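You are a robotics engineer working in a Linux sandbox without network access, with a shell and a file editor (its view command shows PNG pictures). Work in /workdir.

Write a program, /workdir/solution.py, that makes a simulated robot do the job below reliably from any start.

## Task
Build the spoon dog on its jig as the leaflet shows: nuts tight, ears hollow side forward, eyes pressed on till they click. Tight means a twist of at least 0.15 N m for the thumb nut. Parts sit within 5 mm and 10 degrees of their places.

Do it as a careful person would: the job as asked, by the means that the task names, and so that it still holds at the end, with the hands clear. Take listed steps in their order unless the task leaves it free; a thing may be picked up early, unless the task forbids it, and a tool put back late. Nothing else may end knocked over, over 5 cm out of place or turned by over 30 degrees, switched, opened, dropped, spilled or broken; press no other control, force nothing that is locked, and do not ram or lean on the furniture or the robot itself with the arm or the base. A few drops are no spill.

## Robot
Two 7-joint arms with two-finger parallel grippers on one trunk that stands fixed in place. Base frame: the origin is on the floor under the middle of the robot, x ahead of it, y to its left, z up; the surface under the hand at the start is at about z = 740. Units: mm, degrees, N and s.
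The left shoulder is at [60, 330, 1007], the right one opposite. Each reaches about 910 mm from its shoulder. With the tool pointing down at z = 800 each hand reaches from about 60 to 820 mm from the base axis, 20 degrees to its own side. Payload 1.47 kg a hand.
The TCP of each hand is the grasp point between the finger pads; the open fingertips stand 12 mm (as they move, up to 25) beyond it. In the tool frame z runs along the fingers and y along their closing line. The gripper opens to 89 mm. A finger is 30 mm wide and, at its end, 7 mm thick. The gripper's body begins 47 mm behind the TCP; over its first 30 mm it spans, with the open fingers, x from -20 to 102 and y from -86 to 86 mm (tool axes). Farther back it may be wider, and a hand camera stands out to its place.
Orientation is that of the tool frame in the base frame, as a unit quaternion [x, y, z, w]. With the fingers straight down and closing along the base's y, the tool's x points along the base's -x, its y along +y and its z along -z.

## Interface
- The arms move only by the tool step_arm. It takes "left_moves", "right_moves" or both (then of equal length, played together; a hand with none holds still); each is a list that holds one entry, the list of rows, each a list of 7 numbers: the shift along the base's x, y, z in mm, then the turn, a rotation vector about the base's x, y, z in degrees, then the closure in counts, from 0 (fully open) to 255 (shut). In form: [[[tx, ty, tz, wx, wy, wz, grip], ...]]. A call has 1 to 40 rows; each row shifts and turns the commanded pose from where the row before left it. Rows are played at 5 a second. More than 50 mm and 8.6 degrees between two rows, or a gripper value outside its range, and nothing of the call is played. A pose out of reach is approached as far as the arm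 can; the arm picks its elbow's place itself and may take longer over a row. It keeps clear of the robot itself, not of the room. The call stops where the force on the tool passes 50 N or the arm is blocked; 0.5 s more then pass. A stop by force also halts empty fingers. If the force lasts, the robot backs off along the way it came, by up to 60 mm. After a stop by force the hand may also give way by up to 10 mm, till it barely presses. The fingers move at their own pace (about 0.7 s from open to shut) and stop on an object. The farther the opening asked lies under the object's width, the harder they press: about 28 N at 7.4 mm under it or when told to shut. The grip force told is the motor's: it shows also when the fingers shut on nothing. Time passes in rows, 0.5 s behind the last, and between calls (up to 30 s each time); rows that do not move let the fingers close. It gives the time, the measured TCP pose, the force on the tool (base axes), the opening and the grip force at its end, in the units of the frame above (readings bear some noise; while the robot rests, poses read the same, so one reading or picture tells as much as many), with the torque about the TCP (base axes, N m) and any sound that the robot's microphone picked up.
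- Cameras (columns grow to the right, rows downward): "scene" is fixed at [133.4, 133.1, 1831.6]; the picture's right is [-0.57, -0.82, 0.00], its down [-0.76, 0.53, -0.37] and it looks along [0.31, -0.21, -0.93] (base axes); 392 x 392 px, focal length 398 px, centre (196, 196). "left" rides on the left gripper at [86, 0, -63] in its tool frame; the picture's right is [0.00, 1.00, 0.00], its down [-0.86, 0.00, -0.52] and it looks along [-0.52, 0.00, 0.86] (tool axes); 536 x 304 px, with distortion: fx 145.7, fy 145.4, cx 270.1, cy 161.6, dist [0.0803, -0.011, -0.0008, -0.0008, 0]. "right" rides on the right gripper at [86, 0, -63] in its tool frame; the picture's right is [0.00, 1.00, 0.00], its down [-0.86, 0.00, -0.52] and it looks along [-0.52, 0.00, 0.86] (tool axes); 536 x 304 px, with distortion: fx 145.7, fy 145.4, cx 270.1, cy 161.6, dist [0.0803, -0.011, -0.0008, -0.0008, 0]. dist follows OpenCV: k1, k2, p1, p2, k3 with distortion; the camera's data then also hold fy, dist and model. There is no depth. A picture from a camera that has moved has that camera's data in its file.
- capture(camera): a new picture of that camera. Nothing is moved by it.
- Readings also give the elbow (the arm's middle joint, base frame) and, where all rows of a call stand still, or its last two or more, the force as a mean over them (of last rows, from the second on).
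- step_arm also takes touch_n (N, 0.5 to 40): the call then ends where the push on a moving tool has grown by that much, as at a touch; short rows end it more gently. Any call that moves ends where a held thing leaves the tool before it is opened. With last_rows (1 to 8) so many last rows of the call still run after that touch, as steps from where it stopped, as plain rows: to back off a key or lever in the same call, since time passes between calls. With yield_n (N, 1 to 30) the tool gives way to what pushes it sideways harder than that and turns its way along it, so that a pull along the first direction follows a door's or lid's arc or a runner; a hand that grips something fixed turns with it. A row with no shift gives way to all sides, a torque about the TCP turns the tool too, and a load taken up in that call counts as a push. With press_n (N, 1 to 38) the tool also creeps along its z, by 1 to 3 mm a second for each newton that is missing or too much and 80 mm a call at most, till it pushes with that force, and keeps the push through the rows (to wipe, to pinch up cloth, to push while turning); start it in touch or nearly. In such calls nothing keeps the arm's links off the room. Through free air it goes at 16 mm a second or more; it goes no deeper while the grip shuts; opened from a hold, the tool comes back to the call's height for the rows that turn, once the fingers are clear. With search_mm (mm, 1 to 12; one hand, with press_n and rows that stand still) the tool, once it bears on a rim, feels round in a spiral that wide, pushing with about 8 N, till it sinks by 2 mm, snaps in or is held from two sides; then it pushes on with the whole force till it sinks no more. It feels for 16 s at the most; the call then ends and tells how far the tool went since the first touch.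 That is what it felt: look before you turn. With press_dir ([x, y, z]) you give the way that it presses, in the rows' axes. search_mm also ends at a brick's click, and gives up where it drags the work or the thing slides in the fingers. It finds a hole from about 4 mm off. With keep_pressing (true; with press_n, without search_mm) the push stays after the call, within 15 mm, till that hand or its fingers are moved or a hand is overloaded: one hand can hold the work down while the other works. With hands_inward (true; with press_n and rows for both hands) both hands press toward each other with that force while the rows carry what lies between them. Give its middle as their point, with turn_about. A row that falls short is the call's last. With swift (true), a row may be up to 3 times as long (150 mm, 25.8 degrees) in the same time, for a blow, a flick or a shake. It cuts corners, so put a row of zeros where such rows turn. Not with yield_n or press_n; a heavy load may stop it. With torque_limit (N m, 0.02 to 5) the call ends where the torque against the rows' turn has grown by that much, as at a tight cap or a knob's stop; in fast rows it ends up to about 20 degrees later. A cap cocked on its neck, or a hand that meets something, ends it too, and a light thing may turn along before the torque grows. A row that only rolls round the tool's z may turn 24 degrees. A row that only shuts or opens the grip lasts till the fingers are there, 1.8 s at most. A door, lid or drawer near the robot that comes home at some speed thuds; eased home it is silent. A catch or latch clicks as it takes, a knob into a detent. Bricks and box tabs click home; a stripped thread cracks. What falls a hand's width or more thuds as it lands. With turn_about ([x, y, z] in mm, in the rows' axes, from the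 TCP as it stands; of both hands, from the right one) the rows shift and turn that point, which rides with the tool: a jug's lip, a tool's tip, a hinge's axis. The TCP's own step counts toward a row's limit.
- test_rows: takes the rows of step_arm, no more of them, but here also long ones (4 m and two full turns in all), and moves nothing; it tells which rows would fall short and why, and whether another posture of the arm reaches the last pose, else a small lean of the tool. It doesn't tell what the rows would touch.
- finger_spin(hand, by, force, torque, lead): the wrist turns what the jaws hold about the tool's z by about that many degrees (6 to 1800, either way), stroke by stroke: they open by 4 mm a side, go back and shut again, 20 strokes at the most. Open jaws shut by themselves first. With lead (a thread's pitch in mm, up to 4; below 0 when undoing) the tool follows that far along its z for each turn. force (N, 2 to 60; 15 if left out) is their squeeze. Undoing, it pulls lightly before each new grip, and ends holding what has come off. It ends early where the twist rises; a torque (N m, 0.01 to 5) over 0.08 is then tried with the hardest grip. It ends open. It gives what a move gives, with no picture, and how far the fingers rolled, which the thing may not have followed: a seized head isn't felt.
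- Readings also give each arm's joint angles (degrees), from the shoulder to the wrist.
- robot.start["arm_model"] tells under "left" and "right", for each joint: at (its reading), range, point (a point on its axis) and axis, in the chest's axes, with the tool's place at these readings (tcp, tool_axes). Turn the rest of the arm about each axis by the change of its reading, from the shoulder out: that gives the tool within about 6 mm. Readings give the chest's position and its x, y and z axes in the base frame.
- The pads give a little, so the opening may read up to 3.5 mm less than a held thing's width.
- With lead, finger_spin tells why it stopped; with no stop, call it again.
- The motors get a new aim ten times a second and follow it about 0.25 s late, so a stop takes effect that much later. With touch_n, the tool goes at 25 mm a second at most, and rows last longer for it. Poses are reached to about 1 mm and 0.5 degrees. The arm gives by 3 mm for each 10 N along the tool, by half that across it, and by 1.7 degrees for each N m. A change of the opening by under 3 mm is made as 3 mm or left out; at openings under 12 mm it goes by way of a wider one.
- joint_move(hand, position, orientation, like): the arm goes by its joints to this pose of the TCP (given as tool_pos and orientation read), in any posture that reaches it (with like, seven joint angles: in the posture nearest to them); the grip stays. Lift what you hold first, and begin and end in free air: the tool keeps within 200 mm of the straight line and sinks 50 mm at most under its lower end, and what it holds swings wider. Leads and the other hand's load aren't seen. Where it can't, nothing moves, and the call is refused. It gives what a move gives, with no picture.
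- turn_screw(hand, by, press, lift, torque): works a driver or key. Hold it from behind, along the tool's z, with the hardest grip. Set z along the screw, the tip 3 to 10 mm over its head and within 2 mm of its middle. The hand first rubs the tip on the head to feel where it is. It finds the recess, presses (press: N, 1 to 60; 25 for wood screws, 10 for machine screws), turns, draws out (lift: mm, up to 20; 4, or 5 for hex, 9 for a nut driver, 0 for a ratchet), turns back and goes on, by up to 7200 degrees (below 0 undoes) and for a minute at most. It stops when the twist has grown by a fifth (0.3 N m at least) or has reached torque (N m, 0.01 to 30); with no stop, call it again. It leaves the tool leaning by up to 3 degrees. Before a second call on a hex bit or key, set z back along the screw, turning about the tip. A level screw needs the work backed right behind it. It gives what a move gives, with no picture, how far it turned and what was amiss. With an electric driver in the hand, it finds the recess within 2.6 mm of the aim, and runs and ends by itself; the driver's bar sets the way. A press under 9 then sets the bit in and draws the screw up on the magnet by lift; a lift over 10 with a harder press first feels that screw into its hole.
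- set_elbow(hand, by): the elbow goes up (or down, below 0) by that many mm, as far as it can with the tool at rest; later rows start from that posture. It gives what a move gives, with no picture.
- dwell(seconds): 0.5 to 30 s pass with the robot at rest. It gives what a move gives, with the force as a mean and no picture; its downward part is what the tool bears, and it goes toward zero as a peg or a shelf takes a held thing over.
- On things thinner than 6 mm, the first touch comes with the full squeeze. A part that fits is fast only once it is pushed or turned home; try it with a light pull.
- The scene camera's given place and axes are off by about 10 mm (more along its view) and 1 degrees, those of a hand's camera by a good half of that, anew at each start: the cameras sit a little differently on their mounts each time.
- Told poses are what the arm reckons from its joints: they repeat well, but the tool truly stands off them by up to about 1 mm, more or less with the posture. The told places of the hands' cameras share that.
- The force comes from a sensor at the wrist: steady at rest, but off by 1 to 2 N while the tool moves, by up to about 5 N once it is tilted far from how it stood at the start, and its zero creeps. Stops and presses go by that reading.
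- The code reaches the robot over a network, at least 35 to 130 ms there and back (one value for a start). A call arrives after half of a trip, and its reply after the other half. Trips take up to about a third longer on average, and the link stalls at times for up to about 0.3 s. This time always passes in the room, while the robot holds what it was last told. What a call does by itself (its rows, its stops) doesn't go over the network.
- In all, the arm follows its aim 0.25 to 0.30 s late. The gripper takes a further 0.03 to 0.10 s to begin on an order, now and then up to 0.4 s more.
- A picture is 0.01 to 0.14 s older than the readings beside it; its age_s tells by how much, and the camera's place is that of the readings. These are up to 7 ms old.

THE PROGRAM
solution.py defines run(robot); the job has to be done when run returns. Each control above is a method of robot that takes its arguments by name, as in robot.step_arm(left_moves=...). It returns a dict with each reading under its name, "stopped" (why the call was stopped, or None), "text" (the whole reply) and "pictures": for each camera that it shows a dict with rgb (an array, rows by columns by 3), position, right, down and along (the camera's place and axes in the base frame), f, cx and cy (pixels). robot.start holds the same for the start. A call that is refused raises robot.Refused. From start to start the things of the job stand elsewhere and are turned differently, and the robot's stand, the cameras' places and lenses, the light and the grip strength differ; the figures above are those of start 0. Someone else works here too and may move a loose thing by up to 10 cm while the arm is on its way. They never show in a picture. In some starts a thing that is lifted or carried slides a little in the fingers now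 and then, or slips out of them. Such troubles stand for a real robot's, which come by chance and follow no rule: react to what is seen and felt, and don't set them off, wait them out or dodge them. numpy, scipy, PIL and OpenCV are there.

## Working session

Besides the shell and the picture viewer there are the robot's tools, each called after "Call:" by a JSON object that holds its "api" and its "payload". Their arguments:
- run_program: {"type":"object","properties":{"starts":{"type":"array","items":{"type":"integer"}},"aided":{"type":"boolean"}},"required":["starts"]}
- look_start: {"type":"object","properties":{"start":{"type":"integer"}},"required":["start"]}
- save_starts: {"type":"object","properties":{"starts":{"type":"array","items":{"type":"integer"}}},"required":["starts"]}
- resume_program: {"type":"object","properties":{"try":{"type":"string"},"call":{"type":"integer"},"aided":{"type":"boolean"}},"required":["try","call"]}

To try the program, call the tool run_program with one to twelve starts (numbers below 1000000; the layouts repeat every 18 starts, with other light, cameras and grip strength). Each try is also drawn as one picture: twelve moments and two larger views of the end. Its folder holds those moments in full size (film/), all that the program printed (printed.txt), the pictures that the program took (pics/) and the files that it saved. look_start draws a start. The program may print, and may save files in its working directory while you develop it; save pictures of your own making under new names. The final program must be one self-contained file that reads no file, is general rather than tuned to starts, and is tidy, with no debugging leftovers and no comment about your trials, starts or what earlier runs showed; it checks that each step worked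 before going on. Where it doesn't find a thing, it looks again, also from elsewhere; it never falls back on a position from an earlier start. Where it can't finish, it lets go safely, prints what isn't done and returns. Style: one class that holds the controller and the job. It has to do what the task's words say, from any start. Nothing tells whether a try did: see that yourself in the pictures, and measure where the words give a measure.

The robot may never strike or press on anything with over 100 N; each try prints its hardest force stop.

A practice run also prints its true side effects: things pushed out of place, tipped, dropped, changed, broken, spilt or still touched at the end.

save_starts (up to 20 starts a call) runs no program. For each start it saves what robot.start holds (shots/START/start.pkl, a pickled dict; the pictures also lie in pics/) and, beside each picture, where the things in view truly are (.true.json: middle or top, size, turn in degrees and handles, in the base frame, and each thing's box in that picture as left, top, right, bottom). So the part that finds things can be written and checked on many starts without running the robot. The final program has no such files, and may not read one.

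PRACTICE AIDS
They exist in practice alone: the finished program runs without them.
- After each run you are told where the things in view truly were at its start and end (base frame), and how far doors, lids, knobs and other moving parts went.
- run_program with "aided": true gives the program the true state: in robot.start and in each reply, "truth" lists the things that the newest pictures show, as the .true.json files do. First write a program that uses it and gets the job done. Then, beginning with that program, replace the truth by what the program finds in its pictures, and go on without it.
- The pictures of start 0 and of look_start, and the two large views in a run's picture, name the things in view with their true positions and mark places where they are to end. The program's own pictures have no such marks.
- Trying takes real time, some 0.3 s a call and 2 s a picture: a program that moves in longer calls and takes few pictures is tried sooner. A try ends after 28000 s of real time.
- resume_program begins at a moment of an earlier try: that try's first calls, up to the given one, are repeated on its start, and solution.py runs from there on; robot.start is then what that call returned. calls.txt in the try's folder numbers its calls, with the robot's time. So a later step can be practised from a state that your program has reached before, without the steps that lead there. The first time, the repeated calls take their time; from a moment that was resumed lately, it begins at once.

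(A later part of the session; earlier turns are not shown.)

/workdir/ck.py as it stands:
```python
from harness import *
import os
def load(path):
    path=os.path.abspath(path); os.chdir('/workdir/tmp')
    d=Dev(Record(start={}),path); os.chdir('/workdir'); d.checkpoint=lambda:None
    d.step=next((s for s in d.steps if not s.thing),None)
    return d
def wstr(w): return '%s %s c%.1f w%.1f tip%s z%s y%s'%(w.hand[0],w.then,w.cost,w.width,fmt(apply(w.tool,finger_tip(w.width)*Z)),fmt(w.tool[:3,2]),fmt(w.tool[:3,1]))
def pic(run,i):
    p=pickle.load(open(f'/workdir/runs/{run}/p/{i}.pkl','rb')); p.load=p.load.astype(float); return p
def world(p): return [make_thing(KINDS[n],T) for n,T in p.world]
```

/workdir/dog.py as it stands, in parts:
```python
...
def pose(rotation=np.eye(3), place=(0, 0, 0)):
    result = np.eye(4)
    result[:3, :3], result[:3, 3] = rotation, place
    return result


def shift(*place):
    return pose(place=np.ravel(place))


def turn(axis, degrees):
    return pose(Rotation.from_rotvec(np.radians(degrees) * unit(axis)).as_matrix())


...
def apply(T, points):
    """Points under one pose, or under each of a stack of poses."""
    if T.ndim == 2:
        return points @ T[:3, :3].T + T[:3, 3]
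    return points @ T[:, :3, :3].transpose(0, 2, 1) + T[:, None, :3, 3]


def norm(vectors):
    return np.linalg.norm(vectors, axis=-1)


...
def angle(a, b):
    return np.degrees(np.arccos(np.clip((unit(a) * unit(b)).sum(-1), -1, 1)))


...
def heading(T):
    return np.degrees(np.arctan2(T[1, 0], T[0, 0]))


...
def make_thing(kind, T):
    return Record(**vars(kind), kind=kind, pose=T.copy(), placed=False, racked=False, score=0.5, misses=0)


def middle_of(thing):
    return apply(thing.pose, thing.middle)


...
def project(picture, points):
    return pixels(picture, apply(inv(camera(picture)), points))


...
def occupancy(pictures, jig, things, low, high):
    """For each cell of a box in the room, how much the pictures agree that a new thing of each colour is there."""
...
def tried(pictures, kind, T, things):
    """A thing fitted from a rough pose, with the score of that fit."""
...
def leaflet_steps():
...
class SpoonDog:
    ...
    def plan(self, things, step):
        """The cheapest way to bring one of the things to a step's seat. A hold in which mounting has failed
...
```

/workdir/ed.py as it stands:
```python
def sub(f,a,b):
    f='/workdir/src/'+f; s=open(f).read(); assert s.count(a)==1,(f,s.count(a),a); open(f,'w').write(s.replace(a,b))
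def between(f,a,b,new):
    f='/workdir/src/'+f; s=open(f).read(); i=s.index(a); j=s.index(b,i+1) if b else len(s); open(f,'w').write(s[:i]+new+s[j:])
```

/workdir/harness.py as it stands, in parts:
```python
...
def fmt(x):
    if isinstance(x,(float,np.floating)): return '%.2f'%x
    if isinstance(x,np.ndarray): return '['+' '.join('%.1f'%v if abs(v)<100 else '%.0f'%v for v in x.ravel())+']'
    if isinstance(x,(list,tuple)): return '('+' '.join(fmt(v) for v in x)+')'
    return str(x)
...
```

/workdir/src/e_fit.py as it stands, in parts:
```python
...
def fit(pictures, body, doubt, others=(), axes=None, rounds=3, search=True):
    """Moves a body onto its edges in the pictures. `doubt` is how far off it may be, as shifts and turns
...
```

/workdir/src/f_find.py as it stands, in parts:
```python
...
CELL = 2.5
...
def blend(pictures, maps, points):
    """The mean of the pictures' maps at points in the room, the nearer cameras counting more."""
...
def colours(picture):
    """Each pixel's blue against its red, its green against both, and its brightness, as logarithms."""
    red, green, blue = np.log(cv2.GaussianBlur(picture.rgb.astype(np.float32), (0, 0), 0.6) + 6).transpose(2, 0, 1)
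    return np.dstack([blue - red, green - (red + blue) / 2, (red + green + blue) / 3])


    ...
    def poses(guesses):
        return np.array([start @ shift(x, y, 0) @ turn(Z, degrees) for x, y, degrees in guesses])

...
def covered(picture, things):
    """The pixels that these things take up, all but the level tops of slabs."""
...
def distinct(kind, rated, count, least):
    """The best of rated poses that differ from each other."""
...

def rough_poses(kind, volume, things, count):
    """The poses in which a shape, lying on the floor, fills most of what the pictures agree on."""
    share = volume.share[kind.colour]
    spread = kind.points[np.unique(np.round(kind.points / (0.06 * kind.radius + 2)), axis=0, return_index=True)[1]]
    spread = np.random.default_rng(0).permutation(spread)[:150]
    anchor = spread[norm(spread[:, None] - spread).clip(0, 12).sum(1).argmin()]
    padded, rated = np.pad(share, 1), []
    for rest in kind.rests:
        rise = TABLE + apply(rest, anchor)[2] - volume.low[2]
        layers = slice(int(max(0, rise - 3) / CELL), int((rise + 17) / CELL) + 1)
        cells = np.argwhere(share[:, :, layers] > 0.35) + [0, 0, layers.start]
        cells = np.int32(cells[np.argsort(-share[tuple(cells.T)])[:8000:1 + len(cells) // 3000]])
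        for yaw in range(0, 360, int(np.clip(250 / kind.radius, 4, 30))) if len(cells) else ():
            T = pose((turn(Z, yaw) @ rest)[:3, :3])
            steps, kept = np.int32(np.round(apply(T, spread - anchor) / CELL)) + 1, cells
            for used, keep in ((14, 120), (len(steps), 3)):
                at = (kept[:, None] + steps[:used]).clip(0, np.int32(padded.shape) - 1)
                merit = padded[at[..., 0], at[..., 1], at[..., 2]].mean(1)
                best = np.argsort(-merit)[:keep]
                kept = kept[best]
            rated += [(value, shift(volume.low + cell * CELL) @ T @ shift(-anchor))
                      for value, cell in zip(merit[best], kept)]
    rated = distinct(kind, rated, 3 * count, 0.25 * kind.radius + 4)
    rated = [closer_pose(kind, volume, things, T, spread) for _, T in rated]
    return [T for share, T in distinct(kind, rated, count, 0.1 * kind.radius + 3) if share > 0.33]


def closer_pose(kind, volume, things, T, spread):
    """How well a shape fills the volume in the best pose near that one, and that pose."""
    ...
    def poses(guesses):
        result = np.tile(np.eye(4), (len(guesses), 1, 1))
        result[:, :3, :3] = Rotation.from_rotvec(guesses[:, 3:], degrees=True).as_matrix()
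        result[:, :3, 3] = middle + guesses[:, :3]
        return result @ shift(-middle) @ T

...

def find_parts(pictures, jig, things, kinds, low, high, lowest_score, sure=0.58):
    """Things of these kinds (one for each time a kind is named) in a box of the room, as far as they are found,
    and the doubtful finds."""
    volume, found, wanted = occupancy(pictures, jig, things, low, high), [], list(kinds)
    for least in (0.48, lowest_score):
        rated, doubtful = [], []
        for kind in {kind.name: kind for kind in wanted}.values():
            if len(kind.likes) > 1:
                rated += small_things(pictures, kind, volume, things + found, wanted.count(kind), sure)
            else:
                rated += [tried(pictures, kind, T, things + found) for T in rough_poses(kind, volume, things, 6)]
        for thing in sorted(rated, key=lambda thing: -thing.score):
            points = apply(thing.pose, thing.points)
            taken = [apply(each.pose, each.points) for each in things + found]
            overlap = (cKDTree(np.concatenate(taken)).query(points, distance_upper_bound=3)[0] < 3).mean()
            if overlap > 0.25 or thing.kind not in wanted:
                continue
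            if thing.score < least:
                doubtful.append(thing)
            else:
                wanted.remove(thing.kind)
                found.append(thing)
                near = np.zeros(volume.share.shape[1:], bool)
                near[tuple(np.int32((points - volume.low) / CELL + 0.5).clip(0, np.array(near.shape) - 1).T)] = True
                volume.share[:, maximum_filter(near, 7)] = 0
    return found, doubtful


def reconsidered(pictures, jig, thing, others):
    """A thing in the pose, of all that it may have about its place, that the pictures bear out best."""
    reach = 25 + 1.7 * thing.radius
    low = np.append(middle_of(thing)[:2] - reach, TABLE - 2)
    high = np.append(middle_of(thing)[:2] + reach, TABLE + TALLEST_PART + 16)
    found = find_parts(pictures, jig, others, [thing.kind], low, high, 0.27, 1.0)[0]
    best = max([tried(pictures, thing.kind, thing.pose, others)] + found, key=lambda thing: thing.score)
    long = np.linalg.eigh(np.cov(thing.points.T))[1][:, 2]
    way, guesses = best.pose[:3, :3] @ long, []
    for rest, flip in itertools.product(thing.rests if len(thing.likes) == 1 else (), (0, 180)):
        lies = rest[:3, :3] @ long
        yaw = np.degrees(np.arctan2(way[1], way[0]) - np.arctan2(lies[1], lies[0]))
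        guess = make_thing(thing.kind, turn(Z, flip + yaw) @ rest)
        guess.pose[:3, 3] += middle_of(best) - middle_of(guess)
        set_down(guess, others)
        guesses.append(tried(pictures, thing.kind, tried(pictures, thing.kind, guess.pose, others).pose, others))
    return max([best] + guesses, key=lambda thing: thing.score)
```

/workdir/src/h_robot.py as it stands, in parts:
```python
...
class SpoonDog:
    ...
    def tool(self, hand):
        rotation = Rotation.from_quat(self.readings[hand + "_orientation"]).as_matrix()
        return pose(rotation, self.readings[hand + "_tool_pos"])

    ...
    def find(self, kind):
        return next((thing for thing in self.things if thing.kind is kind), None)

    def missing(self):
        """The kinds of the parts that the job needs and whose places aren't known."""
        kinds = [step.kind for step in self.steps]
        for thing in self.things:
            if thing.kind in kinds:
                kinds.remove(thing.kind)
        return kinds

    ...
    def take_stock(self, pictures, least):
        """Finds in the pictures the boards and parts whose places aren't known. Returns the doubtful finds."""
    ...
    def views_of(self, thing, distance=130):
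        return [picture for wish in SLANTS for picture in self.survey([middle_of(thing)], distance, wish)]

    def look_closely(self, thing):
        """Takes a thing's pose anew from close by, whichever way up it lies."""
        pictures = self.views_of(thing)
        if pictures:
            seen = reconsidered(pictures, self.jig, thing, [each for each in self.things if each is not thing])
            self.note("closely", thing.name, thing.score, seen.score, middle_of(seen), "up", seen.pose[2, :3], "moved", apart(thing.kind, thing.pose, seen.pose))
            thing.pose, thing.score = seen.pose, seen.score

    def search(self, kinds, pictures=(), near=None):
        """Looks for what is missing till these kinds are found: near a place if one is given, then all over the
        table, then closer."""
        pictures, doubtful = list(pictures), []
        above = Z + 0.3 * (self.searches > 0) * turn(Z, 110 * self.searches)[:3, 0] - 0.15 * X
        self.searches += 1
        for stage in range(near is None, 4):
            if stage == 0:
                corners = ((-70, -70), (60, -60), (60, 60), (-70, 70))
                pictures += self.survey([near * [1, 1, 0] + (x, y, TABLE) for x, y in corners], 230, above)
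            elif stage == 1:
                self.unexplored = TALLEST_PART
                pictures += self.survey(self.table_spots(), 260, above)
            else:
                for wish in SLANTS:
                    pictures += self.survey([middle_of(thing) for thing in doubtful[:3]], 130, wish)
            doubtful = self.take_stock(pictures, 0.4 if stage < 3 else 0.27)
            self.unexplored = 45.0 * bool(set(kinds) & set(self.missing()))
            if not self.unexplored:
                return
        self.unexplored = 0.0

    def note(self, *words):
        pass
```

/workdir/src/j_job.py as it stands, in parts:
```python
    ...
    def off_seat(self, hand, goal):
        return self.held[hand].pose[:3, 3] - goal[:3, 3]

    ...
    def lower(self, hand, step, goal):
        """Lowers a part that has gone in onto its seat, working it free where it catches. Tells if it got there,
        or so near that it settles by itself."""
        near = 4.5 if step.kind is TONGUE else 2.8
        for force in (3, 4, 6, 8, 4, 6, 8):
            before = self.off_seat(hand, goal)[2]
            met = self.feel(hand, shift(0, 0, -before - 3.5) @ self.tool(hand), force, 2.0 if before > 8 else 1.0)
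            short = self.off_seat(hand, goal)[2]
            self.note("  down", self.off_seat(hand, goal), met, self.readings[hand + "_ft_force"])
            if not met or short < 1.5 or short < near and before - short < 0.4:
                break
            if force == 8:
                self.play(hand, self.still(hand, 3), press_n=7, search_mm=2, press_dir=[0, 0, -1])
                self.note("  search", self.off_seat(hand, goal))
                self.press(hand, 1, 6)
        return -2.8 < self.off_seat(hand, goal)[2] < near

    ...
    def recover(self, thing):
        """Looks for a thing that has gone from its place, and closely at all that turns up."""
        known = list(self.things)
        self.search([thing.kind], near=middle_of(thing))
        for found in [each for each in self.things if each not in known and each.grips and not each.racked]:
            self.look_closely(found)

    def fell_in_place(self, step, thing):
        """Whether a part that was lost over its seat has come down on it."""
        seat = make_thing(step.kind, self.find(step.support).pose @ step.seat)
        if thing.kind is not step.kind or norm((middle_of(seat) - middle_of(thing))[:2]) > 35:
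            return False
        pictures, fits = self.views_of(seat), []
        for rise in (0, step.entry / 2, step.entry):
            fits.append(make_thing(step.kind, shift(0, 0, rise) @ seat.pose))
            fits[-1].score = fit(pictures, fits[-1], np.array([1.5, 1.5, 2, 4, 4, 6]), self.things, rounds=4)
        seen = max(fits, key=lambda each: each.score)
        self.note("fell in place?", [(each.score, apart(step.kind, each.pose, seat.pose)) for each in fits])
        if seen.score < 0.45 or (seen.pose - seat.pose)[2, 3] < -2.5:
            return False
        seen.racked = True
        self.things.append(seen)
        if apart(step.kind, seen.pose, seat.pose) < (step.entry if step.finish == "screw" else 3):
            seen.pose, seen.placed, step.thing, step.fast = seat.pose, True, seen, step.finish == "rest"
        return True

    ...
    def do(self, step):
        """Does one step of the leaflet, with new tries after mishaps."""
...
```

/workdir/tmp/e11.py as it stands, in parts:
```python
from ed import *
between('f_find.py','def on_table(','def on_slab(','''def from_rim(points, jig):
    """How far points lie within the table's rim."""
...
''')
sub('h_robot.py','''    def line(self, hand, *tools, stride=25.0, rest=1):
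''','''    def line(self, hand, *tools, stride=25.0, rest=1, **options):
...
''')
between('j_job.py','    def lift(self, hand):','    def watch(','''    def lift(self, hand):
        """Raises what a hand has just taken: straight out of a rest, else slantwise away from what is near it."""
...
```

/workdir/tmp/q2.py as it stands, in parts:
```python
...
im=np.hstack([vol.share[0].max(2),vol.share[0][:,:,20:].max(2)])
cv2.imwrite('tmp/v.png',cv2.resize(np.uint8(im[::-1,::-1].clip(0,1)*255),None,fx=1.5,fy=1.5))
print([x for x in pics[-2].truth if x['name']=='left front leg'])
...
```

```bash
cd /workdir; export OPENBLAS_NUM_THREADS=1 OMP_NUM_THREADS=1; W=170 X="agree\|elbow\|route\|watch\|peck" ./lg 033_start41 590 75 | cut -c1-170 | sed -n '1,14p;36,62p'; cat > tmp/q1.py <<'EOF'
from ck import *
import cv2,sys
run='033_start41'
ims=[]
for i in (181,182,183,187,188,189,204,205,208):
    p=pic(run,i)
    im=np.ascontiguousarray(p.rgb[...,::-1]).copy()
    tr=[(x['name'],x['centre'],x.get('tilt')) for x in p.truth if 'nut' in x['name'] and x['centre'][2]<800]
    s=project(p,np.array([tr[0][1]]))[0]
    im=cv2.copyMakeBorder(im,45,45,60,60,0)[int(s[1]):int(s[1])+90,int(s[0]):int(s[0])+120]
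    im=cv2.resize(im,None,fx=3,fy=3,interpolation=cv2.INTER_CUBIC)
    cv2.putText(im,str(i),(5,20),0,0.7,(0,255,255),2)
    ims.append(im)
    print(i,tr)
cv2.imwrite('tmp/v.png',np.vstack([np.hstack(ims[k:k+3]) for k in (0,3,6)]))
EOF
./py tmp/q1.py
```

```text
[595 p177] locate nut 0.69 was 0.70 [0.8 0.7 -0.1 0.1 -2.1 0.6]
[597 p177] at grasp nut [0.2 0.1 0.4]
[598 p177] closed 23.20 for 23.00 (-0.50 -0.10 1.50)
[600 p177] --- mount
[602 p177] heard thud
[602 p177] stopped step_arm stopped in row 28 (left hand): the held thing left the tool; the commanded pose is now the measured one
[603 p177] TROUBLE the nut slipped out of the fingers
[611 p181] board spoon board 0.56 0.57 0.59
[611 p181] absent? eye 0.04 0.81 3 40
[611 p181] found ((nut 0.40 [371 -123 750]))
[611 p181] found ((eye 0.60 [434 -110 747]))
[618 p184] closely nut 0.40 0.38 [367 -122 751] up [0.1 0.8 0.5] moved 4.15
[618 p184]    truth [-3.9 -3.6 1.5] tilt 57.52 180
[624 p187] closely eye 0.60 0.84 [432 -111 747] up [0.0 -0.0 1.0] moved 11.01
[691 p209] way nut left mount 7.97 width 23.00 tip [0.0 -0.0 12.3] z [0.0 -0.0 -1.0] leans (1 0)
[697 p212] locate nut 0.55 was 0.32 [-0.1 -0.8 -1.0 -0.5 -0.0 -0.2]
[699 p212] at grasp nut [0.4 -0.4 -9.3]
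[700 p212] TROUBLE the fingers met something at the nut
[711 p216] board fittings board 0.44 0.60 0.63
[711 p216] found ()
[711 p216] tight right -16.85 [0.0 65.3] 197.61
[739 p228] board spoon board 0.38 0.67 0.73
[739 p228] board fittings board 0.14 0.69 0.74
[739 p228] found ()
[766 p237] board spoon board 0.69 0.56 0.59
[766 p237] board fittings board 0.43 0.65 0.68
[766 p237] absent? eye 0.35 0.78 4 75
[766 p237] found ()
[772 p240] board spoon board 0.69 0.56 0.59
[772 p240] board fittings board 0.66 0.61 0.63
[772 p240] absent? eye 0.32 0.78 4 90
[772 p240] found ((nut 0.67 [371 -119 749]))
[772 p240] found ((eye 0.67 [355 -134 747]))
[778 p243] closely nut 0.67 0.68 [371 -119 749] up [-0.0 -0.0 -1.0] moved 0.22
[784 p246] closely eye 0.67 0.65 [355 -134 747] up [0.0 -0.0 1.0] moved 0.26
[784 p246] way nut right pass 17.52 width 14.00 tip [0.0 -7.0 7.5] z [0.0 0.0 1.0] leans (0)
[791 p249] locate nut 0.74 was 0.68 [-0.0 0.5 0.1 -0.2 -0.1 1.0]
[793 p249] at grasp nut [0.2 0.3 -0.8]
[794 p249] closed 14.00 for 14.00 (-0.20 -0.80 -0.10)
[794 p249] lift 0 5.21 5.21 12.00
[795 p249] way nut right pass 14.90 width 14.00 tip [-0.0 -7.0 6.7] z [0.0 0.0 1.0] leans ()
181 [('thumb nut', [371.0, -118.0, 749.0], 180)]
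182 [('thumb nut', [371.0, -118.0, 749.0], 180)]
183 [('thumb nut', [371.0, -118.0, 749.0], 180)]
187 [('thumb nut', [371.0, -118.0, 749.0], 180)]
188 [('thumb nut', [371.0, -118.0, 749.0], 180)]
189 [('thumb nut', [371.0, -118.0, 749.0], 180)]Traceback (most recent call last):
  File "/workdir/tmp/q1.py", line 9, in <module>
    s=project(p,np.array([tr[0][1]]))[0]
                          ~~^^^
IndexError: list index out of range
```

View /workdir/tmp/v.png

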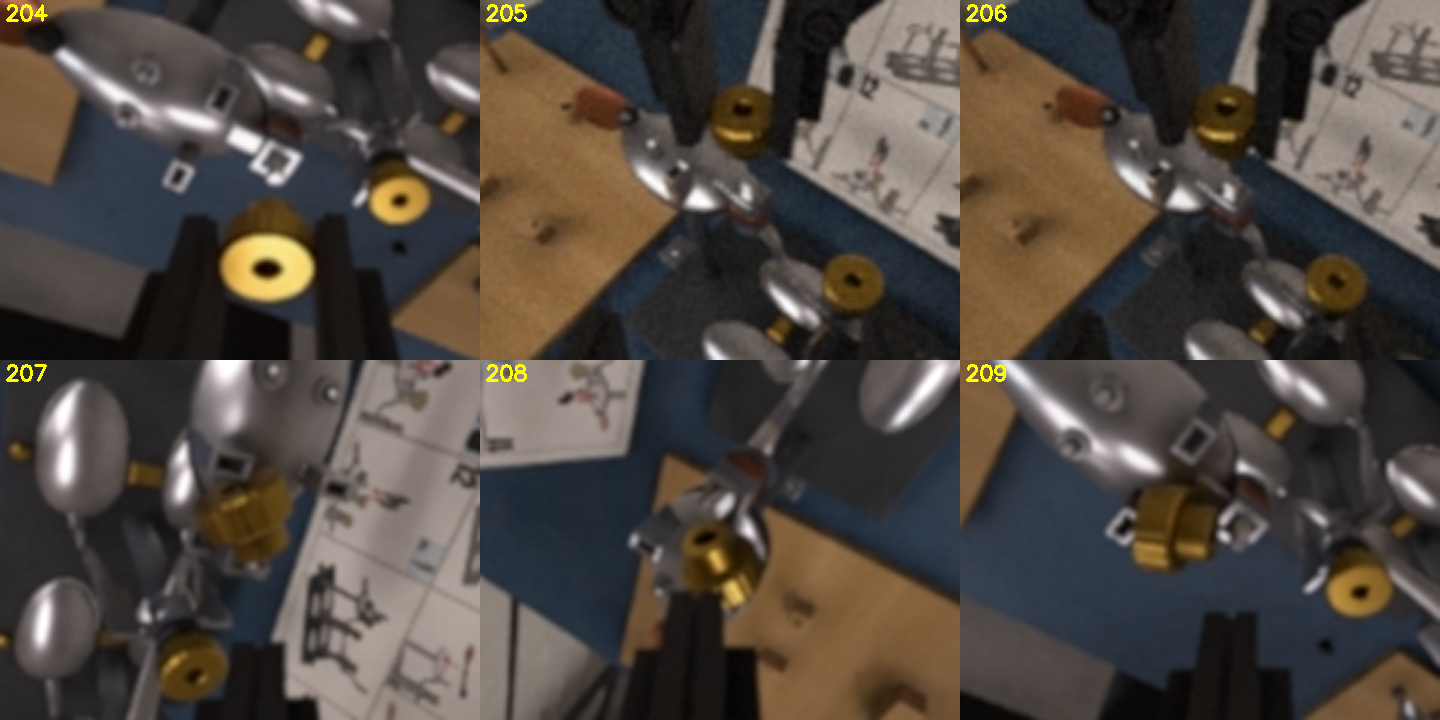

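```bash
cd /workdir; export OPENBLAS_NUM_THREADS=1 OMP_NUM_THREADS=1; cat > tmp/q1.py <<'EOF'
from ck import *
import cv2,sys
run='033_start41'
ims=[]
for i in (181,182,183,203,204,205):
    p=pic(run,i)
    im=np.ascontiguousarray(p.rgb[...,::-1]).copy()
    s=project(p,np.array([[371,-118,749.]]))[0]
    im=cv2.copyMakeBorder(im,45,45,60,60,0)[int(s[1]):int(s[1])+90,int(s[0]):int(s[0])+120]
    im=cv2.resize(im,None,fx=3,fy=3,interpolation=cv2.INTER_CUBIC)
    cv2.putText(im,str(i),(5,20),0,0.7,(0,255,255),2)
    ims.append(im)
cv2.imwrite('tmp/v.png',np.vstack([np.hstack(ims[k:k+3]) for k in (0,3)]))
pics=[pic(run,i) for i in (181,182,183)]
w=world(pics[0]); jig=w[0]
nut=min(w,key=lambda t:norm(middle_of(t)-[371,-120,749])); others=[t for t in w if t is not nut]
print([(t.name,fmt(middle_of(t))) for t in w if norm(middle_of(t)-middle_of(nut))<130])
b=[t for t in w if t.kind is FITTINGS_BOARD][0]; print(apply(inv(b.pose),np.array([371,-118,749.])),b.slab)
for rest in NUT.rests:
    t=make_thing(NUT,rest); t.pose[:3,3]+=np.array([371,-118,749.])-middle_of(t)
    s=tried(pics,NUT,t.pose,others); print(fmt(rest[2,:3]),s.score,fmt(middle_of(s)))
EOF
./py tmp/q1.py
```

```text
[('ear', '[450 -175 780]'), ('eye', '[376 -116 747]'), ('nut', '[371 -123 750]'), ('eye', '[434 -110 747]')]
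[-152.2  -47.8   -0.9] ((-130.0, 130.0), (-60.0, 60.0))
[0.0 0.0 1.0] 0.3356253643144167 [374 -118 749]
[0.0 0.0 -1.0] 0.7040168440710153 [370 -119 749]
[0.1 0.9 0.5] 0.3965120743720388 [369 -119 750]
[0.5 0.9 0.0] 0.3538478120495339 [371 -118 751]
```

View /workdir/tmp/v.png

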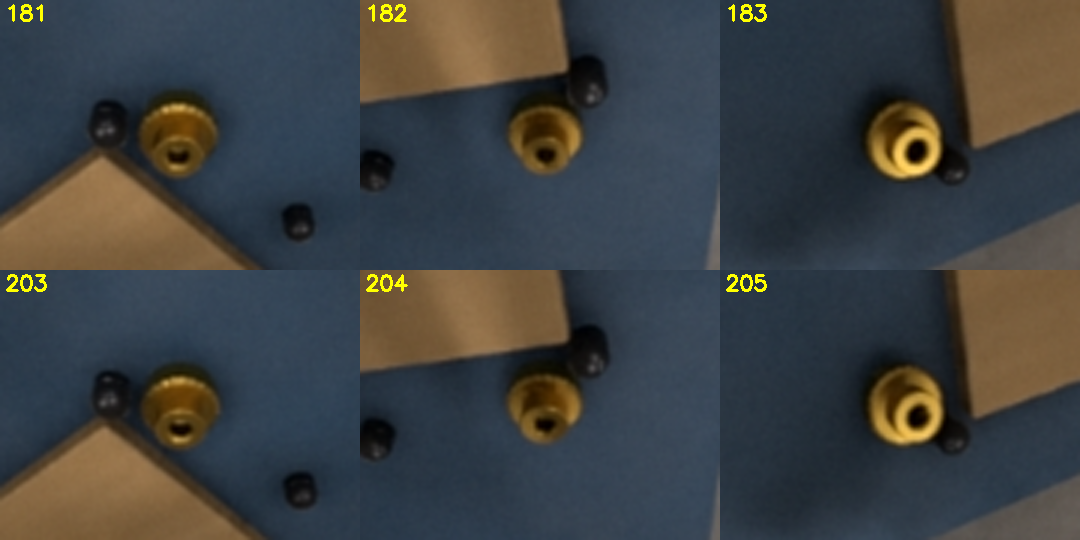

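```bash
cd /workdir; export OPENBLAS_NUM_THREADS=1 OMP_NUM_THREADS=1
cat > tmp/e12.py <<'EOF'
from ed import *
# legs: turn the best guess about its foot
sub('f_find.py','''def rough_poses(kind, volume, things, count):
    """The poses in which a shape, lying on the floor, fills most of what the pictures agree on."""''','''def rough_poses(kind, volume, things, count, swing):
    """The poses in which a shape, lying on the floor, fills most of what the pictures agree on. With `swing`,
    also the best of them turned about its bulkiest part, which may be all that showed against the table."""''')
sub('f_find.py','''    return [T for share, T in distinct(kind, rated, count, 0.1 * kind.radius + 3) if share > 0.33]
''','''    poses = [T for share, T in distinct(kind, rated, count, 0.1 * kind.radius + 3) if share > 0.33]
    if swing and poses:
        foot = shift(apply(poses[0], anchor))
        poses += [closer_pose(kind, volume, things, foot @ spin @ inv(foot) @ poses[0], spread)[1] for spin in SPINS]
    return poses
''')
sub('f_find.py','''                rated += [tried(pictures, kind, T, things + found) for T in rough_poses(kind, volume, things, 6)]
        for thing in sorted(rated, key=lambda thing: -thing.score):
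            points = apply(thing.pose, thing.points)
            taken = [apply(each.pose, each.points) for each in things + found]
            overlap = (cKDTree(np.concatenate(taken)).query(points, distance_upper_bound=3)[0] < 3).mean()
            if overlap > 0.25 or thing.kind not in wanted:
                continue
''','''                guesses = rough_poses(kind, volume, things, 6, least == lowest_score)
                rated += [tried(pictures, kind, T, things + found) for T in guesses]
        for thing in sorted(rated, key=lambda thing: -thing.score):
            if thing.kind not in wanted or overlaps(thing, things + found):
                continue
''')
sub('f_find.py','''                near = np.zeros(volume.share.shape[1:], bool)
''','''                near, points = np.zeros(volume.share.shape[1:], bool), apply(thing.pose, thing.points)
''')
sub('f_find.py','''def find_parts(''','''def overlaps(thing, others):
    """Whether much of a thing lies where others do."""
    taken = cKDTree(np.concatenate([apply(each.pose, each.points) for each in others]))
    return (taken.query(apply(thing.pose, thing.points), distance_upper_bound=3)[0] < 3).mean() > 0.25


def find_parts(''')
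sub('f_find.py','itertools.product(thing.rests if len(thing.likes) == 1 else (), (0, 180))','itertools.product(thing.rests, (0, 180))')
sub('f_find.py','''    return max([best] + guesses, key=lambda thing: thing.score)
''','''    return max([best] + guesses, key=lambda thing: thing.score)


def perched_nut(pictures, place, things):
    """The nut that fits best on top of the things about a place, where the pictures show brass that isn't known."""
    cells = place + CELL * np.mgrid[-20:21, -20:21, -20:13].T
    known = [thing for thing in things if thing.colour == BRASS]
    maps = [np.float32((-colours(picture)[..., 0] - 0.6) / 0.6).clip(0, 1) * (1 - covered(picture, known))
            for picture in pictures]
    share = gaussian_filter(blend(pictures, maps, cells.reshape(len(cells), -1, 3)).reshape(cells.shape[:3]), 2.5)
    middle, fits = cells[np.unravel_index(share.argmax(), share.shape)], []
    for lean, spin in itertools.product((20, 55, 90, 125, 160), SPINS[::3]):
        fits.append(make_thing(NUT, shift(middle) @ spin @ turn(Y, lean) @ shift(-NUT.middle)))
        for doubt in ((3, 3, 3, 12, 12, 12), (1.5, 1.5, 1.5, 5, 5, 5)):
            fits[-1].score = fit(pictures, fits[-1], np.array(doubt), things)
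    return max(fits, key=lambda thing: thing.score)
''')
sub('h_robot.py','''            thing.pose, thing.score = seen.pose, seen.score

''','''            thing.pose, thing.score = seen.pose, seen.score
            self.things = [each for each in self.things if each is thing or each.placed or not each.grips
                           or each.score > 1.5 * thing.score or not overlaps(each, [thing])]

''')
sub('h_robot.py','''            self.unexplored = 45.0 * bool(set(kinds) & set(self.missing()))
            if not self.unexplored:
                return
        self.unexplored = 0.0
''','''            if not any(kind in self.missing() for kind in kinds):
                break
            self.unexplored = 45.0 if all(kind in (NUT, EYE, SPACER) for kind in self.missing()) else TALLEST_PART
        self.unexplored = 0.0
''')
sub('j_job.py','''        near = 4.5 if step.kind is TONGUE else 2.8
''','''        near, deep = 4.5 if step.kind is TONGUE else 2.8, 5.5 if step.kind is TAIL else 2.8
''')
sub('j_job.py','shift(0, 0, -before - 3.5) @ self.tool(hand), force, 2.0 if before > 8 else 1.0)','shift(0, 0, -before - deep - 1) @ self.tool(hand), force, 2.0 if before > 8 else 1.0)')
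sub('j_job.py','return -2.8 < self.off_seat(hand, goal)[2] < near','return -deep < self.off_seat(hand, goal)[2] < near')
sub('j_job.py','''            self.look_closely(found)

''','''            self.look_closely(found)
        if thing.kind is NUT and self.steps[0].thing:
            self.search_the_dog()

    def search_the_dog(self):
        """Looks about the studs for a missing nut that has come to lie on the dog."""
        for step in self.steps[::-1]:
            if step.kind is NUT and NUT in self.missing() and not self.doubted:
                seat = make_thing(NUT, self.find(SPINE).pose @ step.seat)
                pictures = self.views_of(seat)
                nut = perched_nut(pictures, middle_of(seat), self.things) if len(pictures) > 1 else None
                self.note("perched?", nut and (nut.score, nut.marks, middle_of(nut), nut.pose[:3, 2]))
                if nut and nut.score > 0.42 and not overlaps(nut, self.things):
                    nut.racked = True
                    self.things.append(nut)

''')
EOF
./py tmp/e12.py; ./rs; cat > tmp/q5.py <<'EOF'
from ck import *
run='033_start40'
pics=[pic(run,i) for i in (207,208,209)]
w=world(pics[0]); print([t.name for t in w])
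sp=[t for t in w if t.kind is SPINE][0]
steps=leaflet_steps()
for st in steps:
    if st.kind is NUT:
        t0=time.time(); seat=make_thing(NUT,sp.pose@st.seat); n=perched_nut(pics,middle_of(seat),w); print(st.name,n.score,n.marks,fmt(middle_of(n)),fmt(n.pose[:3,2]),angle(n.pose[:3,2],Z),overlaps(n,w),time.time()-t0)
# s41
run='033_start41'
for ids in ((181,182,183),(203,204,205)):
    pics=[pic(run,i) for i in ids]
    w=world(pics[0]); jig=w[0]
    nut=min([t for t in w if t.kind is NUT],key=lambda t:norm(middle_of(t)-[371,-120,749])); others=[t for t in w if t is not nut]
    s=reconsidered(pics,jig,nut,others); print(s.score,fmt(middle_of(s)),fmt(s.pose[2,:3]),[t.name for t in others if t.grips and overlaps(t,[s])])
run='033_start44'
d=load(f'runs/{run}/c90.pkl')
pics=[pic(run,i) for i in range(14,26)]
for p in pics: p.mounts=d.mounts
d.note=lambda *w:print(*[fmt(x) for x in w])
d.take_stock(pics,0.4)
EOF
./py tmp/q5.py
```

```text
['jig', 'leaflet', 'spoon board', 'fittings board', 'tongue', 'skull', 'tail', 'ear', 'ear', 'spacer', 'spacer', 'left hind leg', 'nut', 'right hind leg', 'nut', 'spine', 'eye', 'eye', 'right front leg', 'left front leg']
shoulder nut 0.2449093729611655 226 [580 254 839] [0.1 0.2 1.0] 10.937976024375885 False 2.399360179901123
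hip nut 0.44008427935502653 52 [613 109 912] [-0.0 -0.4 0.9] 25.728628235455467 False 1.5977404117584229
neck nut 0.3610442735824979 289 [613 277 902] [-0.6 -0.5 0.6] 55.34491339218277 True 2.852574110031128
0.7157848372070612 [370 -119 749] [0.0 0.0 -1.0] ['eye']
0.7030172629258611 [371 -119 749] [0.0 0.0 -1.0] ['eye']
board spoon board 0.16 0.70 0.76
board fittings board 0.10 0.68 0.72
absent? tongue 0.67 0.64 4 464
absent? skull 0.69 0.69 4 828
absent? tail 0.61 0.60 4 203
absent? ear 0.60 0.61 4 175
absent? ear 0.63 0.61 4 156
absent? spacer 0.66 0.65 3 99
absent? spacer 0.69 0.67 3 104
absent? nut 0.73 0.75 4 168
absent? nut 0.75 0.73 4 201
absent? left hind leg 0.68 0.69 4 460
absent? spine 0.68 0.68 4 1093
absent? nut 0.72 0.68 4 186
absent? right hind leg 0.68 0.67 4 554
absent? right front leg 0.67 0.66 4 478
absent? eye 0.79 0.83 4 41
absent? eye 0.79 0.80 4 43
found ()
```

```bash
cd /workdir; export OPENBLAS_NUM_THREADS=1 OMP_NUM_THREADS=1; sed -n 210,240p src/e_fit.py; cat > tmp/q5.py <<'EOF'
from ck import *
run='033_start40'
pics=[pic(run,i) for i in (207,208,209)]
w=world(pics[0]); things=w
sp=[t for t in w if t.kind is SPINE][0]
steps=leaflet_steps()
for st in steps:
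    if st.kind is NUT:
        seat=make_thing(NUT,sp.pose@st.seat); place=middle_of(seat)
        cells = place + CELL * np.mgrid[-20:21, -20:21, -20:13].T
        for known,v in (([t for t in things if t.colour == BRASS],0),([t for t in things if t.kind is NUT],0)):
            maps = [np.float32((-colours(p)[..., 0] - 0.6) / 0.6).clip(0, 1) * (1 - covered(p, known)) for p in pics]
            share = gaussian_filter(blend(pics, maps, cells.reshape(len(cells), -1, 3)).reshape(cells.shape[:3]), 2.5)
            print(st.name,share.max(),cells[np.unravel_index(share.argmax(), share.shape)])
for yaw in range(0,360,30):
    t=make_thing(NUT,shift(613,272,906)@turn(Z,yaw)@turn(Y,102)@shift(-NUT.middle))
    for doubt in ((3, 3, 3, 12, 12, 12), (1.5, 1.5, 1.5, 5, 5, 5)): s=fit(pics,t,np.array(doubt),w)
    print(yaw,round(s,2),t.marks,fmt(middle_of(t)),fmt(t.pose[:3,2]),overlaps(t,w))
import cv2
cv2.imwrite('tmp/v.png',np.uint8(np.vstack([np.hstack([p.rgb[...,::-1],np.dstack([m*255]*3)]) for p,m in zip(pics,maps)])))
run='033_start44'
d=load(f'runs/{run}/c90.pkl')
pics=[pic(run,i) for i in range(14,26)]
for p in pics: p.mounts=d.mounts
known=d.things; kind=d.missing()[0]
(x0, x1), (y0, y1) = TABLE_TOP
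corner = d.jig.pose[:3, 3] * [1, 1, 0] + TABLE * Z
vol=occupancy(pics,d.jig,known,corner + (x0 - 8, y0 - 8, -2),corner + (x1, y1 + 8, TALLEST_PART+4))
print([(round(t.score,2),round(heading(t.pose)),fmt(middle_of(t))) for t in [tried(pics,kind,T,known) for T in rough_poses(kind,vol,known,6,True)]])
spread = kind.points[np.unique(np.round(kind.points / (0.06 * kind.radius + 2)), axis=0, return_index=True)[1]]
spread = np.random.default_rng(0).permutation(spread)[:150]
print(spread[norm(spread[:, None] - spread).clip(0, 12).sum(1).argmin()])
EOF
./py tmp/q5.py
```

```text
    axes = shift(apply(body.pose, body.middle)) if axes is None else axes
    doubt = np.concatenate([doubt[:3], np.radians(doubt[3:])])
    drift, score, body.marks = np.zeros(6), 0.0, 0
    others = [each for each in others if each is not body
              and norm(middle_of(each) - middle_of(body)) < 110 + 1.7 * (each.radius + body.radius)]
    for turn_number in range(rounds if pictures else 0):
        wide = search and turn_number == 0
        swing = 2 * (doubt[:3].max() + doubt[3:].max() * body.radius) if wide else 0
        nearest = min(norm(camera(picture)[:3, 3] - axes[:3, 3]) for picture in pictures)
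        reach = int(np.clip(swing * 170 / nearest, 3, 16))
        groups = [(picture, observe(picture, body, screens(picture, [body, *others]), reach)) for picture in pictures]
        groups = [(picture, marks) for picture, marks in groups if marks is not None]
        if not groups:
            return 0.0
        found = pooled([marks for _, marks in groups])
        body.marks = len(found.weight)
        jacobian = np.vstack([leverage(marks, inv(camera(picture)) @ axes) for picture, marks in groups])
        step = best_guess(found, jacobian, doubt) if wide else np.zeros(6)
        step = settle(found, jacobian, doubt, drift, step, (1.2, 1.0, 0.8, 0.7, 0.6, 0.6))
        body.pose = axes @ twist(step) @ inv(axes) @ body.pose
        axes, drift = axes @ shift(step[:3]), drift + step
        score = (agreement(found, jacobian @ step).max(1) * found.weight).sum() / (found.weight.sum() + 5)
    return float(score)


def climb(merit, doubt, count=1500, rounds=6):
    """The best of ever closer random guesses about zero; `merit` rates a stack of them."""
    chance = np.random.default_rng(0)
    best = np.zeros((1, len(doubt)))
    for spread in 0.55 ** np.arange(rounds):
        fresh = best[chance.integers(len(best), size=count)] + spread * doubt * chance.normal(size=(count, len(doubt)))
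shoulder nut 0.23893978 [570.7 254.6 828.9]
shoulder nut 0.3242174 [640.7 254.6 843.9]
hip nut 0.19585073 [605.7 112.1 909.1]
hip nut 0.19585073 [605.7 112.1 909.1]
neck nut 0.36872724 [615.6 276.1 909.9]
neck nut 0.6506065 [613.1 273.6 907.4]
0 0.25 263 [615 271 905] [0.9 -0.4 -0.4] False
30 0.33 255 [612 273 900] [0.7 0.5 -0.5] True
60 0.3 297 [610 271 906] [0.8 0.6 0.1] False
90 0.28 258 [610 277 902] [-0.0 1.0 -0.2] True
120 0.52 291 [613 272 906] [-0.6 0.8 -0.2] False
150 0.53 289 [613 272 906] [-0.6 0.8 -0.2] False
180 0.27 323 [616 275 910] [-0.6 0.2 -0.8] False
210 0.33 281 [613 274 904] [-0.7 -0.7 0.1] False
240 0.3 276 [614 268 901] [-0.6 -0.7 -0.4] True
270 0.32 306 [609 273 909] [0.3 -0.9 -0.2] False
300 0.38 297 [609 272 908] [0.4 -0.9 0.0] False
330 0.27 298 [617 269 909] [0.7 -0.6 -0.4] False
[(np.float64(0.18), 65, '[551 -269 795]'), (np.float64(0.14), 14, '[543 -264 795]'), (np.float64(0.15), 92, '[534 -269 798]'), (np.float64(0.09), -17, '[544 -253 795]'), (np.float64(0.19), 98, '[541 -265 798]'), (np.float64(0.12), -51, '[539 -234 795]'), (np.float64(0.21), 83, '[560 -264 800]'), (np.float64(0.18), 86, '[559 -267 801]'), (np.float64(0.27), 94, '[563 -263 801]'), (np.float64(0.23), 98, '[565 -264 802]'), (np.float64(0.09), 119, '[573 -259 801]'), (np.float64(0.16), 126, '[575 -251 802]'), (np.float64(0.14), 165, '[588 -247 799]'), (np.float64(0.1), 173, '[581 -238 802]'), (np.float64(-0.03), 176, '[583 -224 802]'), (np.float64(0.15), -159, '[589 -226 795]'), (np.float64(0.1), -137, '[576 -218 795]'), (np.float64(0.11), -121, '[570 -219 795]'), (np.float64(0.1), -109, '[561 -213 795]'), (np.float64(-0.07), -88, '[548 -216 802]'), (np.float64(-0.14), -73, '[540 -224 804]'), (np.float64(0.13), -58, '[536 -219 795]'), (np.float64(0.13), -46, '[533 -232 795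]'), (np.float64(0.16), -30, '[530 -238 795]'), (np.float64(0.16), -22, '[530 -244 795]'), (np.float64(0.14), -8, '[530 -250 795]'), (np.float64(0.13), 4, '[538 -260 795]'), (np.float64(0.15), 17, '[544 -266 795]'), (np.float64(0.11), 28, '[543 -266 795]'), (np.float64(0.18), 51, '[549 -272 795]')]
[ -2.5   2.4 106.6]
```

View /workdir/tmp/v.png

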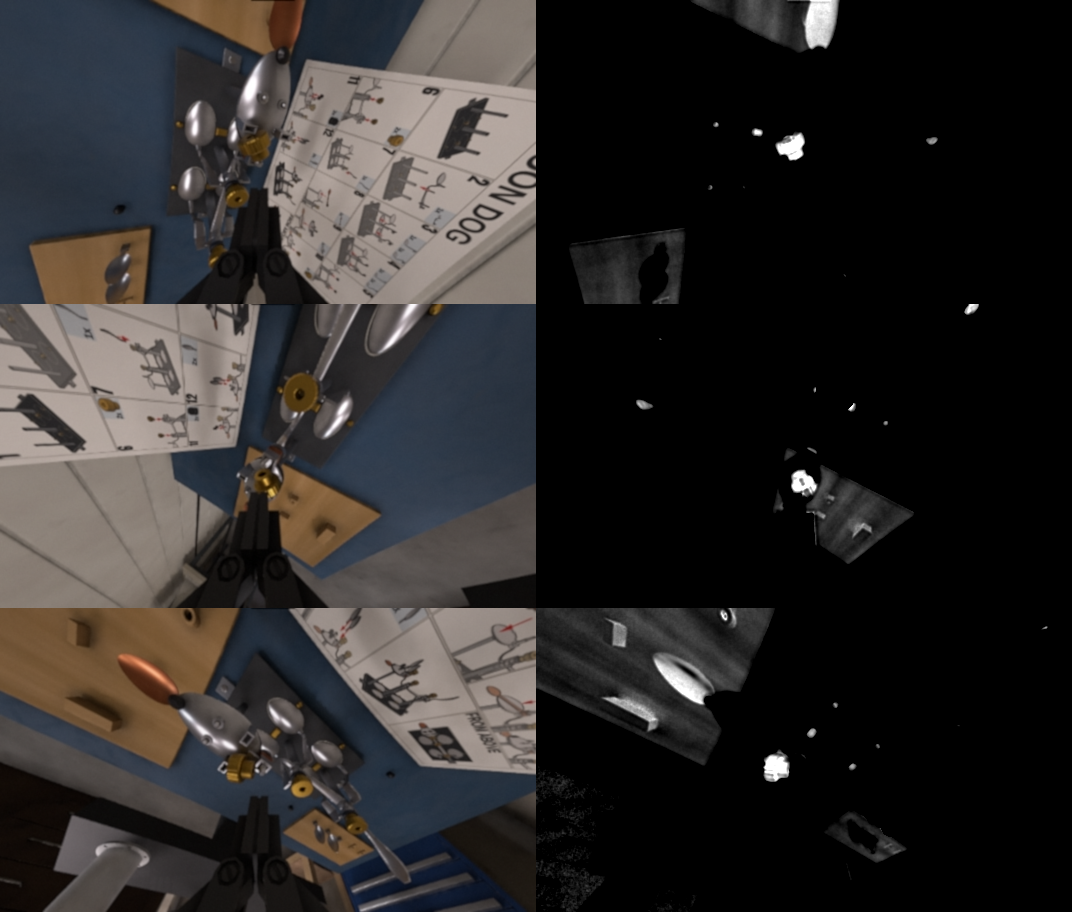

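```bash
cd /workdir; export OPENBLAS_NUM_THREADS=1 OMP_NUM_THREADS=1; cat > tmp/e13.py <<'EOF'
from ed import *
sub('f_find.py','also the best of them turned about its bulkiest part, which may be all that showed against the table.','also the best of them turned about its foot, which may be all that showed against the table.')
sub('f_find.py','''        foot = shift(apply(poses[0], anchor))
''','''        points = apply(poses[0], kind.points)
        foot = shift(points[points[:, 2] < points[:, 2].min() + 12].mean(0))
''')
between('f_find.py','def perched_nut','    return max(fits, key=lambda thing: thing.score)\n','''def perched_nut(pictures, place, things):
    """A nut that lies on other things about a place, where the pictures agree on brass that isn't known, or None."""
    cells = place + CELL * np.mgrid[-20:21, -20:21, -20:13].T
    maps = [np.float32((-colours(picture)[..., 0] - 0.6) / 0.6).clip(0, 1)
            * (1 - covered(picture, [thing for thing in things if thing.kind is NUT])) for picture in pictures]
    share = gaussian_filter(blend(pictures, maps, cells.reshape(len(cells), -1, 3)).reshape(cells.shape[:3]), 2.5)
    if share.max() < 0.42:
        return None
    middle, fits = cells[np.unravel_index(share.argmax(), share.shape)], []
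    for lean, spin in itertools.product((20, 55, 90, 125, 160), SPINS[::2]):
        fits.append(make_thing(NUT, shift(middle) @ spin @ turn(Y, lean) @ shift(-NUT.middle)))
        for doubt in ((3, 3, 3, 12, 12, 12), (1.5, 1.5, 1.5, 5, 5, 5)):
            fits[-1].score = fit(pictures, fits[-1], np.array(doubt), things)
''')
sub('j_job.py','''                if nut and nut.score > 0.42 and not overlaps(nut, self.things):
''','''                if nut and nut.score > 0.3:
''')
EOF
cat ed.py; ./py tmp/e13.py; tail -22 src/f_find.py | head -30; ./rs;  cat > tmp/q5.py <<'EOF'
from ck import *
run='033_start40'
pics=[pic(run,i) for i in (207,208,209)]
w=world(pics[0])
sp=[t for t in w if t.kind is SPINE][0]
steps=leaflet_steps()
for st in steps:
    if st.kind is NUT:
        t0=time.time(); seat=make_thing(NUT,sp.pose@st.seat); n=perched_nut(pics,middle_of(seat),w); print(st.name,n and (n.score,n.marks,fmt(middle_of(n)),fmt(n.pose[:3,2]),angle(n.pose[:3,2],Z),overlaps(n,w),time.time()-t0))
d=load(f'runs/{run}/c694.pkl')
d.note=lambda *w:print(*[fmt(x) for x in w])
old=d.held['left']; d.held['left']=None; d.things.remove(old); n.racked=True; d.things.append(n); t0=time.time()
print(wstr(d.plan([n],d.step)),time.time()-t0)
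run='033_start44'
d=load(f'runs/{run}/c90.pkl')
pics=[pic(run,i) for i in range(14,26)]
for p in pics: p.mounts=d.mounts
d.note=lambda *w:w[0]=='found' and print(*[fmt(x) for x in w])
d.take_stock(pics,0.4)
EOF
./py tmp/q5.py
```

```text
def sub(f,a,b):
    f='/workdir/src/'+f; s=open(f).read(); assert s.count(a)==1,(f,s.count(a),a); open(f,'w').write(s.replace(a,b))
def between(f,a,b,new):
    f='/workdir/src/'+f; s=open(f).read(); i=s.index(a); j=s.index(b,i+1) if b else len(s); open(f,'w').write(s[:i]+new+s[j:])
        yaw = np.degrees(np.arctan2(way[1], way[0]) - np.arctan2(lies[1], lies[0]))
        guess = make_thing(thing.kind, turn(Z, flip + yaw) @ rest)
        guess.pose[:3, 3] += middle_of(best) - middle_of(guess)
        set_down(guess, others)
        guesses.append(tried(pictures, thing.kind, tried(pictures, thing.kind, guess.pose, others).pose, others))
    return max([best] + guesses, key=lambda thing: thing.score)


def perched_nut(pictures, place, things):
    """A nut that lies on other things about a place, where the pictures agree on brass that isn't known, or None."""
    cells = place + CELL * np.mgrid[-20:21, -20:21, -20:13].T
    maps = [np.float32((-colours(picture)[..., 0] - 0.6) / 0.6).clip(0, 1)
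            * (1 - covered(picture, [thing for thing in things if thing.kind is NUT])) for picture in pictures]
    share = gaussian_filter(blend(pictures, maps, cells.reshape(len(cells), -1, 3)).reshape(cells.shape[:3]), 2.5)
    if share.max() < 0.42:
        return None
    middle, fits = cells[np.unravel_index(share.argmax(), share.shape)], []
    for lean, spin in itertools.product((20, 55, 90, 125, 160), SPINS[::2]):
        fits.append(make_thing(NUT, shift(middle) @ spin @ turn(Y, lean) @ shift(-NUT.middle)))
        for doubt in ((3, 3, 3, 12, 12, 12), (1.5, 1.5, 1.5, 5, 5, 5)):
            fits[-1].score = fit(pictures, fits[-1], np.array(doubt), things)
    return max(fits, key=lambda thing: thing.score)
shoulder nut None
hip nut None
neck nut (0.5340949212397872, 288, '[613 272 906]', '[-0.6 0.8 -0.2]', np.float64(99.79596612652045), np.False_, 4.071614027023315)
l set down c11.4 w23.0 tip[0.0 -2.8 6.2] z[0.0 0.7 -0.7] y[1.0 0.0 0.0] 3.7783360481262207
found ((left front leg 0.70 [569 -268 795]))
```

```bash
cd /workdir; export OPENBLAS_NUM_THREADS=1 OMP_NUM_THREADS=1; cat > tmp/e14.py <<'EOF'
from ed import *
between('j_job.py','''        if thing.kind is NUT and self.steps[0].thing:
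            self.search_the_dog()''','    def fell_in_place','\n')
sub('j_job.py','''        """Whether a part that was lost over its seat has come down on it."""''','''        """Whether a part that was lost over its seat has come down on it, or a nut on the dog near it."""''')
sub('j_job.py','norm((middle_of(seat) - middle_of(thing))[:2]) > 35:','norm((middle_of(seat) - middle_of(thing))[:2]) > (70 if step.kind is NUT else 35):')
sub('j_job.py','''        if seen.score < 0.45 or (seen.pose - seat.pose)[2, 3] < -2.5:
            return False
''','''        if seen.score < 0.45 or (seen.pose - seat.pose)[2, 3] < -2.5:
            seen = perched_nut(pictures, middle_of(seat), self.things) if step.kind is NUT and pictures else None
            self.note("perched?", seen and (seen.score, seen.marks, middle_of(seen), seen.pose[:3, 2]))
            if not seen or seen.score < 0.36:
                return False
''')
sub('j_job.py','''        if thing.kind is not step.kind or norm((middle_of(seat) - middle_of(thing))[:2]) > (70 if step.kind is NUT else 35):
''','''        reach = 70 if step.kind is NUT else 35
        if thing.kind is not step.kind or norm((middle_of(seat) - middle_of(thing))[:2]) > reach:
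''')
EOF
./py tmp/e14.py; cat rs; cat tmp/sol_dev.py; grep -n "def recover" -A32 src/j_job.py | cut -c1-140; cat tmp/mk.sh
```

```text
#!/bin/bash
# rs RUN CALL : build and point solution.py at that checkpoint (no args: from the start)
cd /workdir; python3 build.py; cp tmp/sol_dev.py solution.py
if [ -z "$1" ]; then sed -i "s|^RESUME=.*|RESUME=None|" solution.py; else ls runs/$1/c$2.pkl && sed -i "s|^RESUME=.*|RESUME='/workdir/runs/$1/c$2.pkl'|" solution.py; fi
import sys
sys.path.insert(0,'/workdir')
RESUME=None
def run(robot):
    from harness import Dev,guarded
    guarded(Dev(robot,RESUME),lambda d:d.build())
473:    def recover(self, thing):
474-        """Looks for a thing that has gone from its place, and closely at all that turns up."""
475-        known = list(self.things)
476-        self.search([thing.kind], near=middle_of(thing))
477-        for found in [each for each in self.things if each not in known and each.grips and not each.racked]:
478-            self.look_closely(found)
479-
480-    def fell_in_place(self, step, thing):
481-        """Whether a part that was lost over its seat has come down on it, or a nut on the dog near it."""
482-        seat = make_thing(step.kind, self.find(step.support).pose @ step.seat)
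483-        reach = 70 if step.kind is NUT else 35
484-        if thing.kind is not step.kind or norm((middle_of(seat) - middle_of(thing))[:2]) > reach:
485-            return False
486-        pictures, fits = self.views_of(seat), []
487-        for rise in (0, step.entry / 2, step.entry):
488-            fits.append(make_thing(step.kind, shift(0, 0, rise) @ seat.pose))
489-            fits[-1].score = fit(pictures, fits[-1], np.array([1.5, 1.5, 2, 4, 4, 6]), self.things, rounds=4)
490-        seen = max(fits, key=lambda each: each.score)
491-        self.note("fell in place?", [(each.score, apart(step.kind, each.pose, seat.pose)) for each in fits])
492-        if seen.score < 0.45 or (seen.pose - seat.pose)[2, 3] < -2.5:
493-            seen = perched_nut(pictures, middle_of(seat), self.things) if step.kind is NUT and pictures else None
494-            self.note("perched?", seen and (seen.score, seen.marks, middle_of(seen), seen.pose[:3, 2]))
495-            if not seen or seen.score < 0.36:
496-                return False
497-        seen.racked = True
498-        self.things.append(seen)
499-        if apart(step.kind, seen.pose, seat.pose) < (step.entry if step.finish == "screw" else 3):
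500-            seen.pose, seen.placed, step.thing, step.fast = seat.pose, True, seen, step.finish == "rest"
501-        return True
502-
503-    def next_way(self, step):
504-        """The next move toward a step's end."""
505-        for hand, thing in self.held.items():
#!/bin/bash
# mk.sh module checkpoint mode
cat > /workdir/solution.py <<EOT
import sys
sys.path.insert(0,'/workdir'); sys.path.insert(0,'/workdir/tmp')
RESUME='/workdir/runs/$2.pkl'
def run(robot):
    from harness import Dev,guarded
    import $1
    guarded(Dev(robot,RESUME),lambda d:$1.go(d,'$3'))
EOT
```

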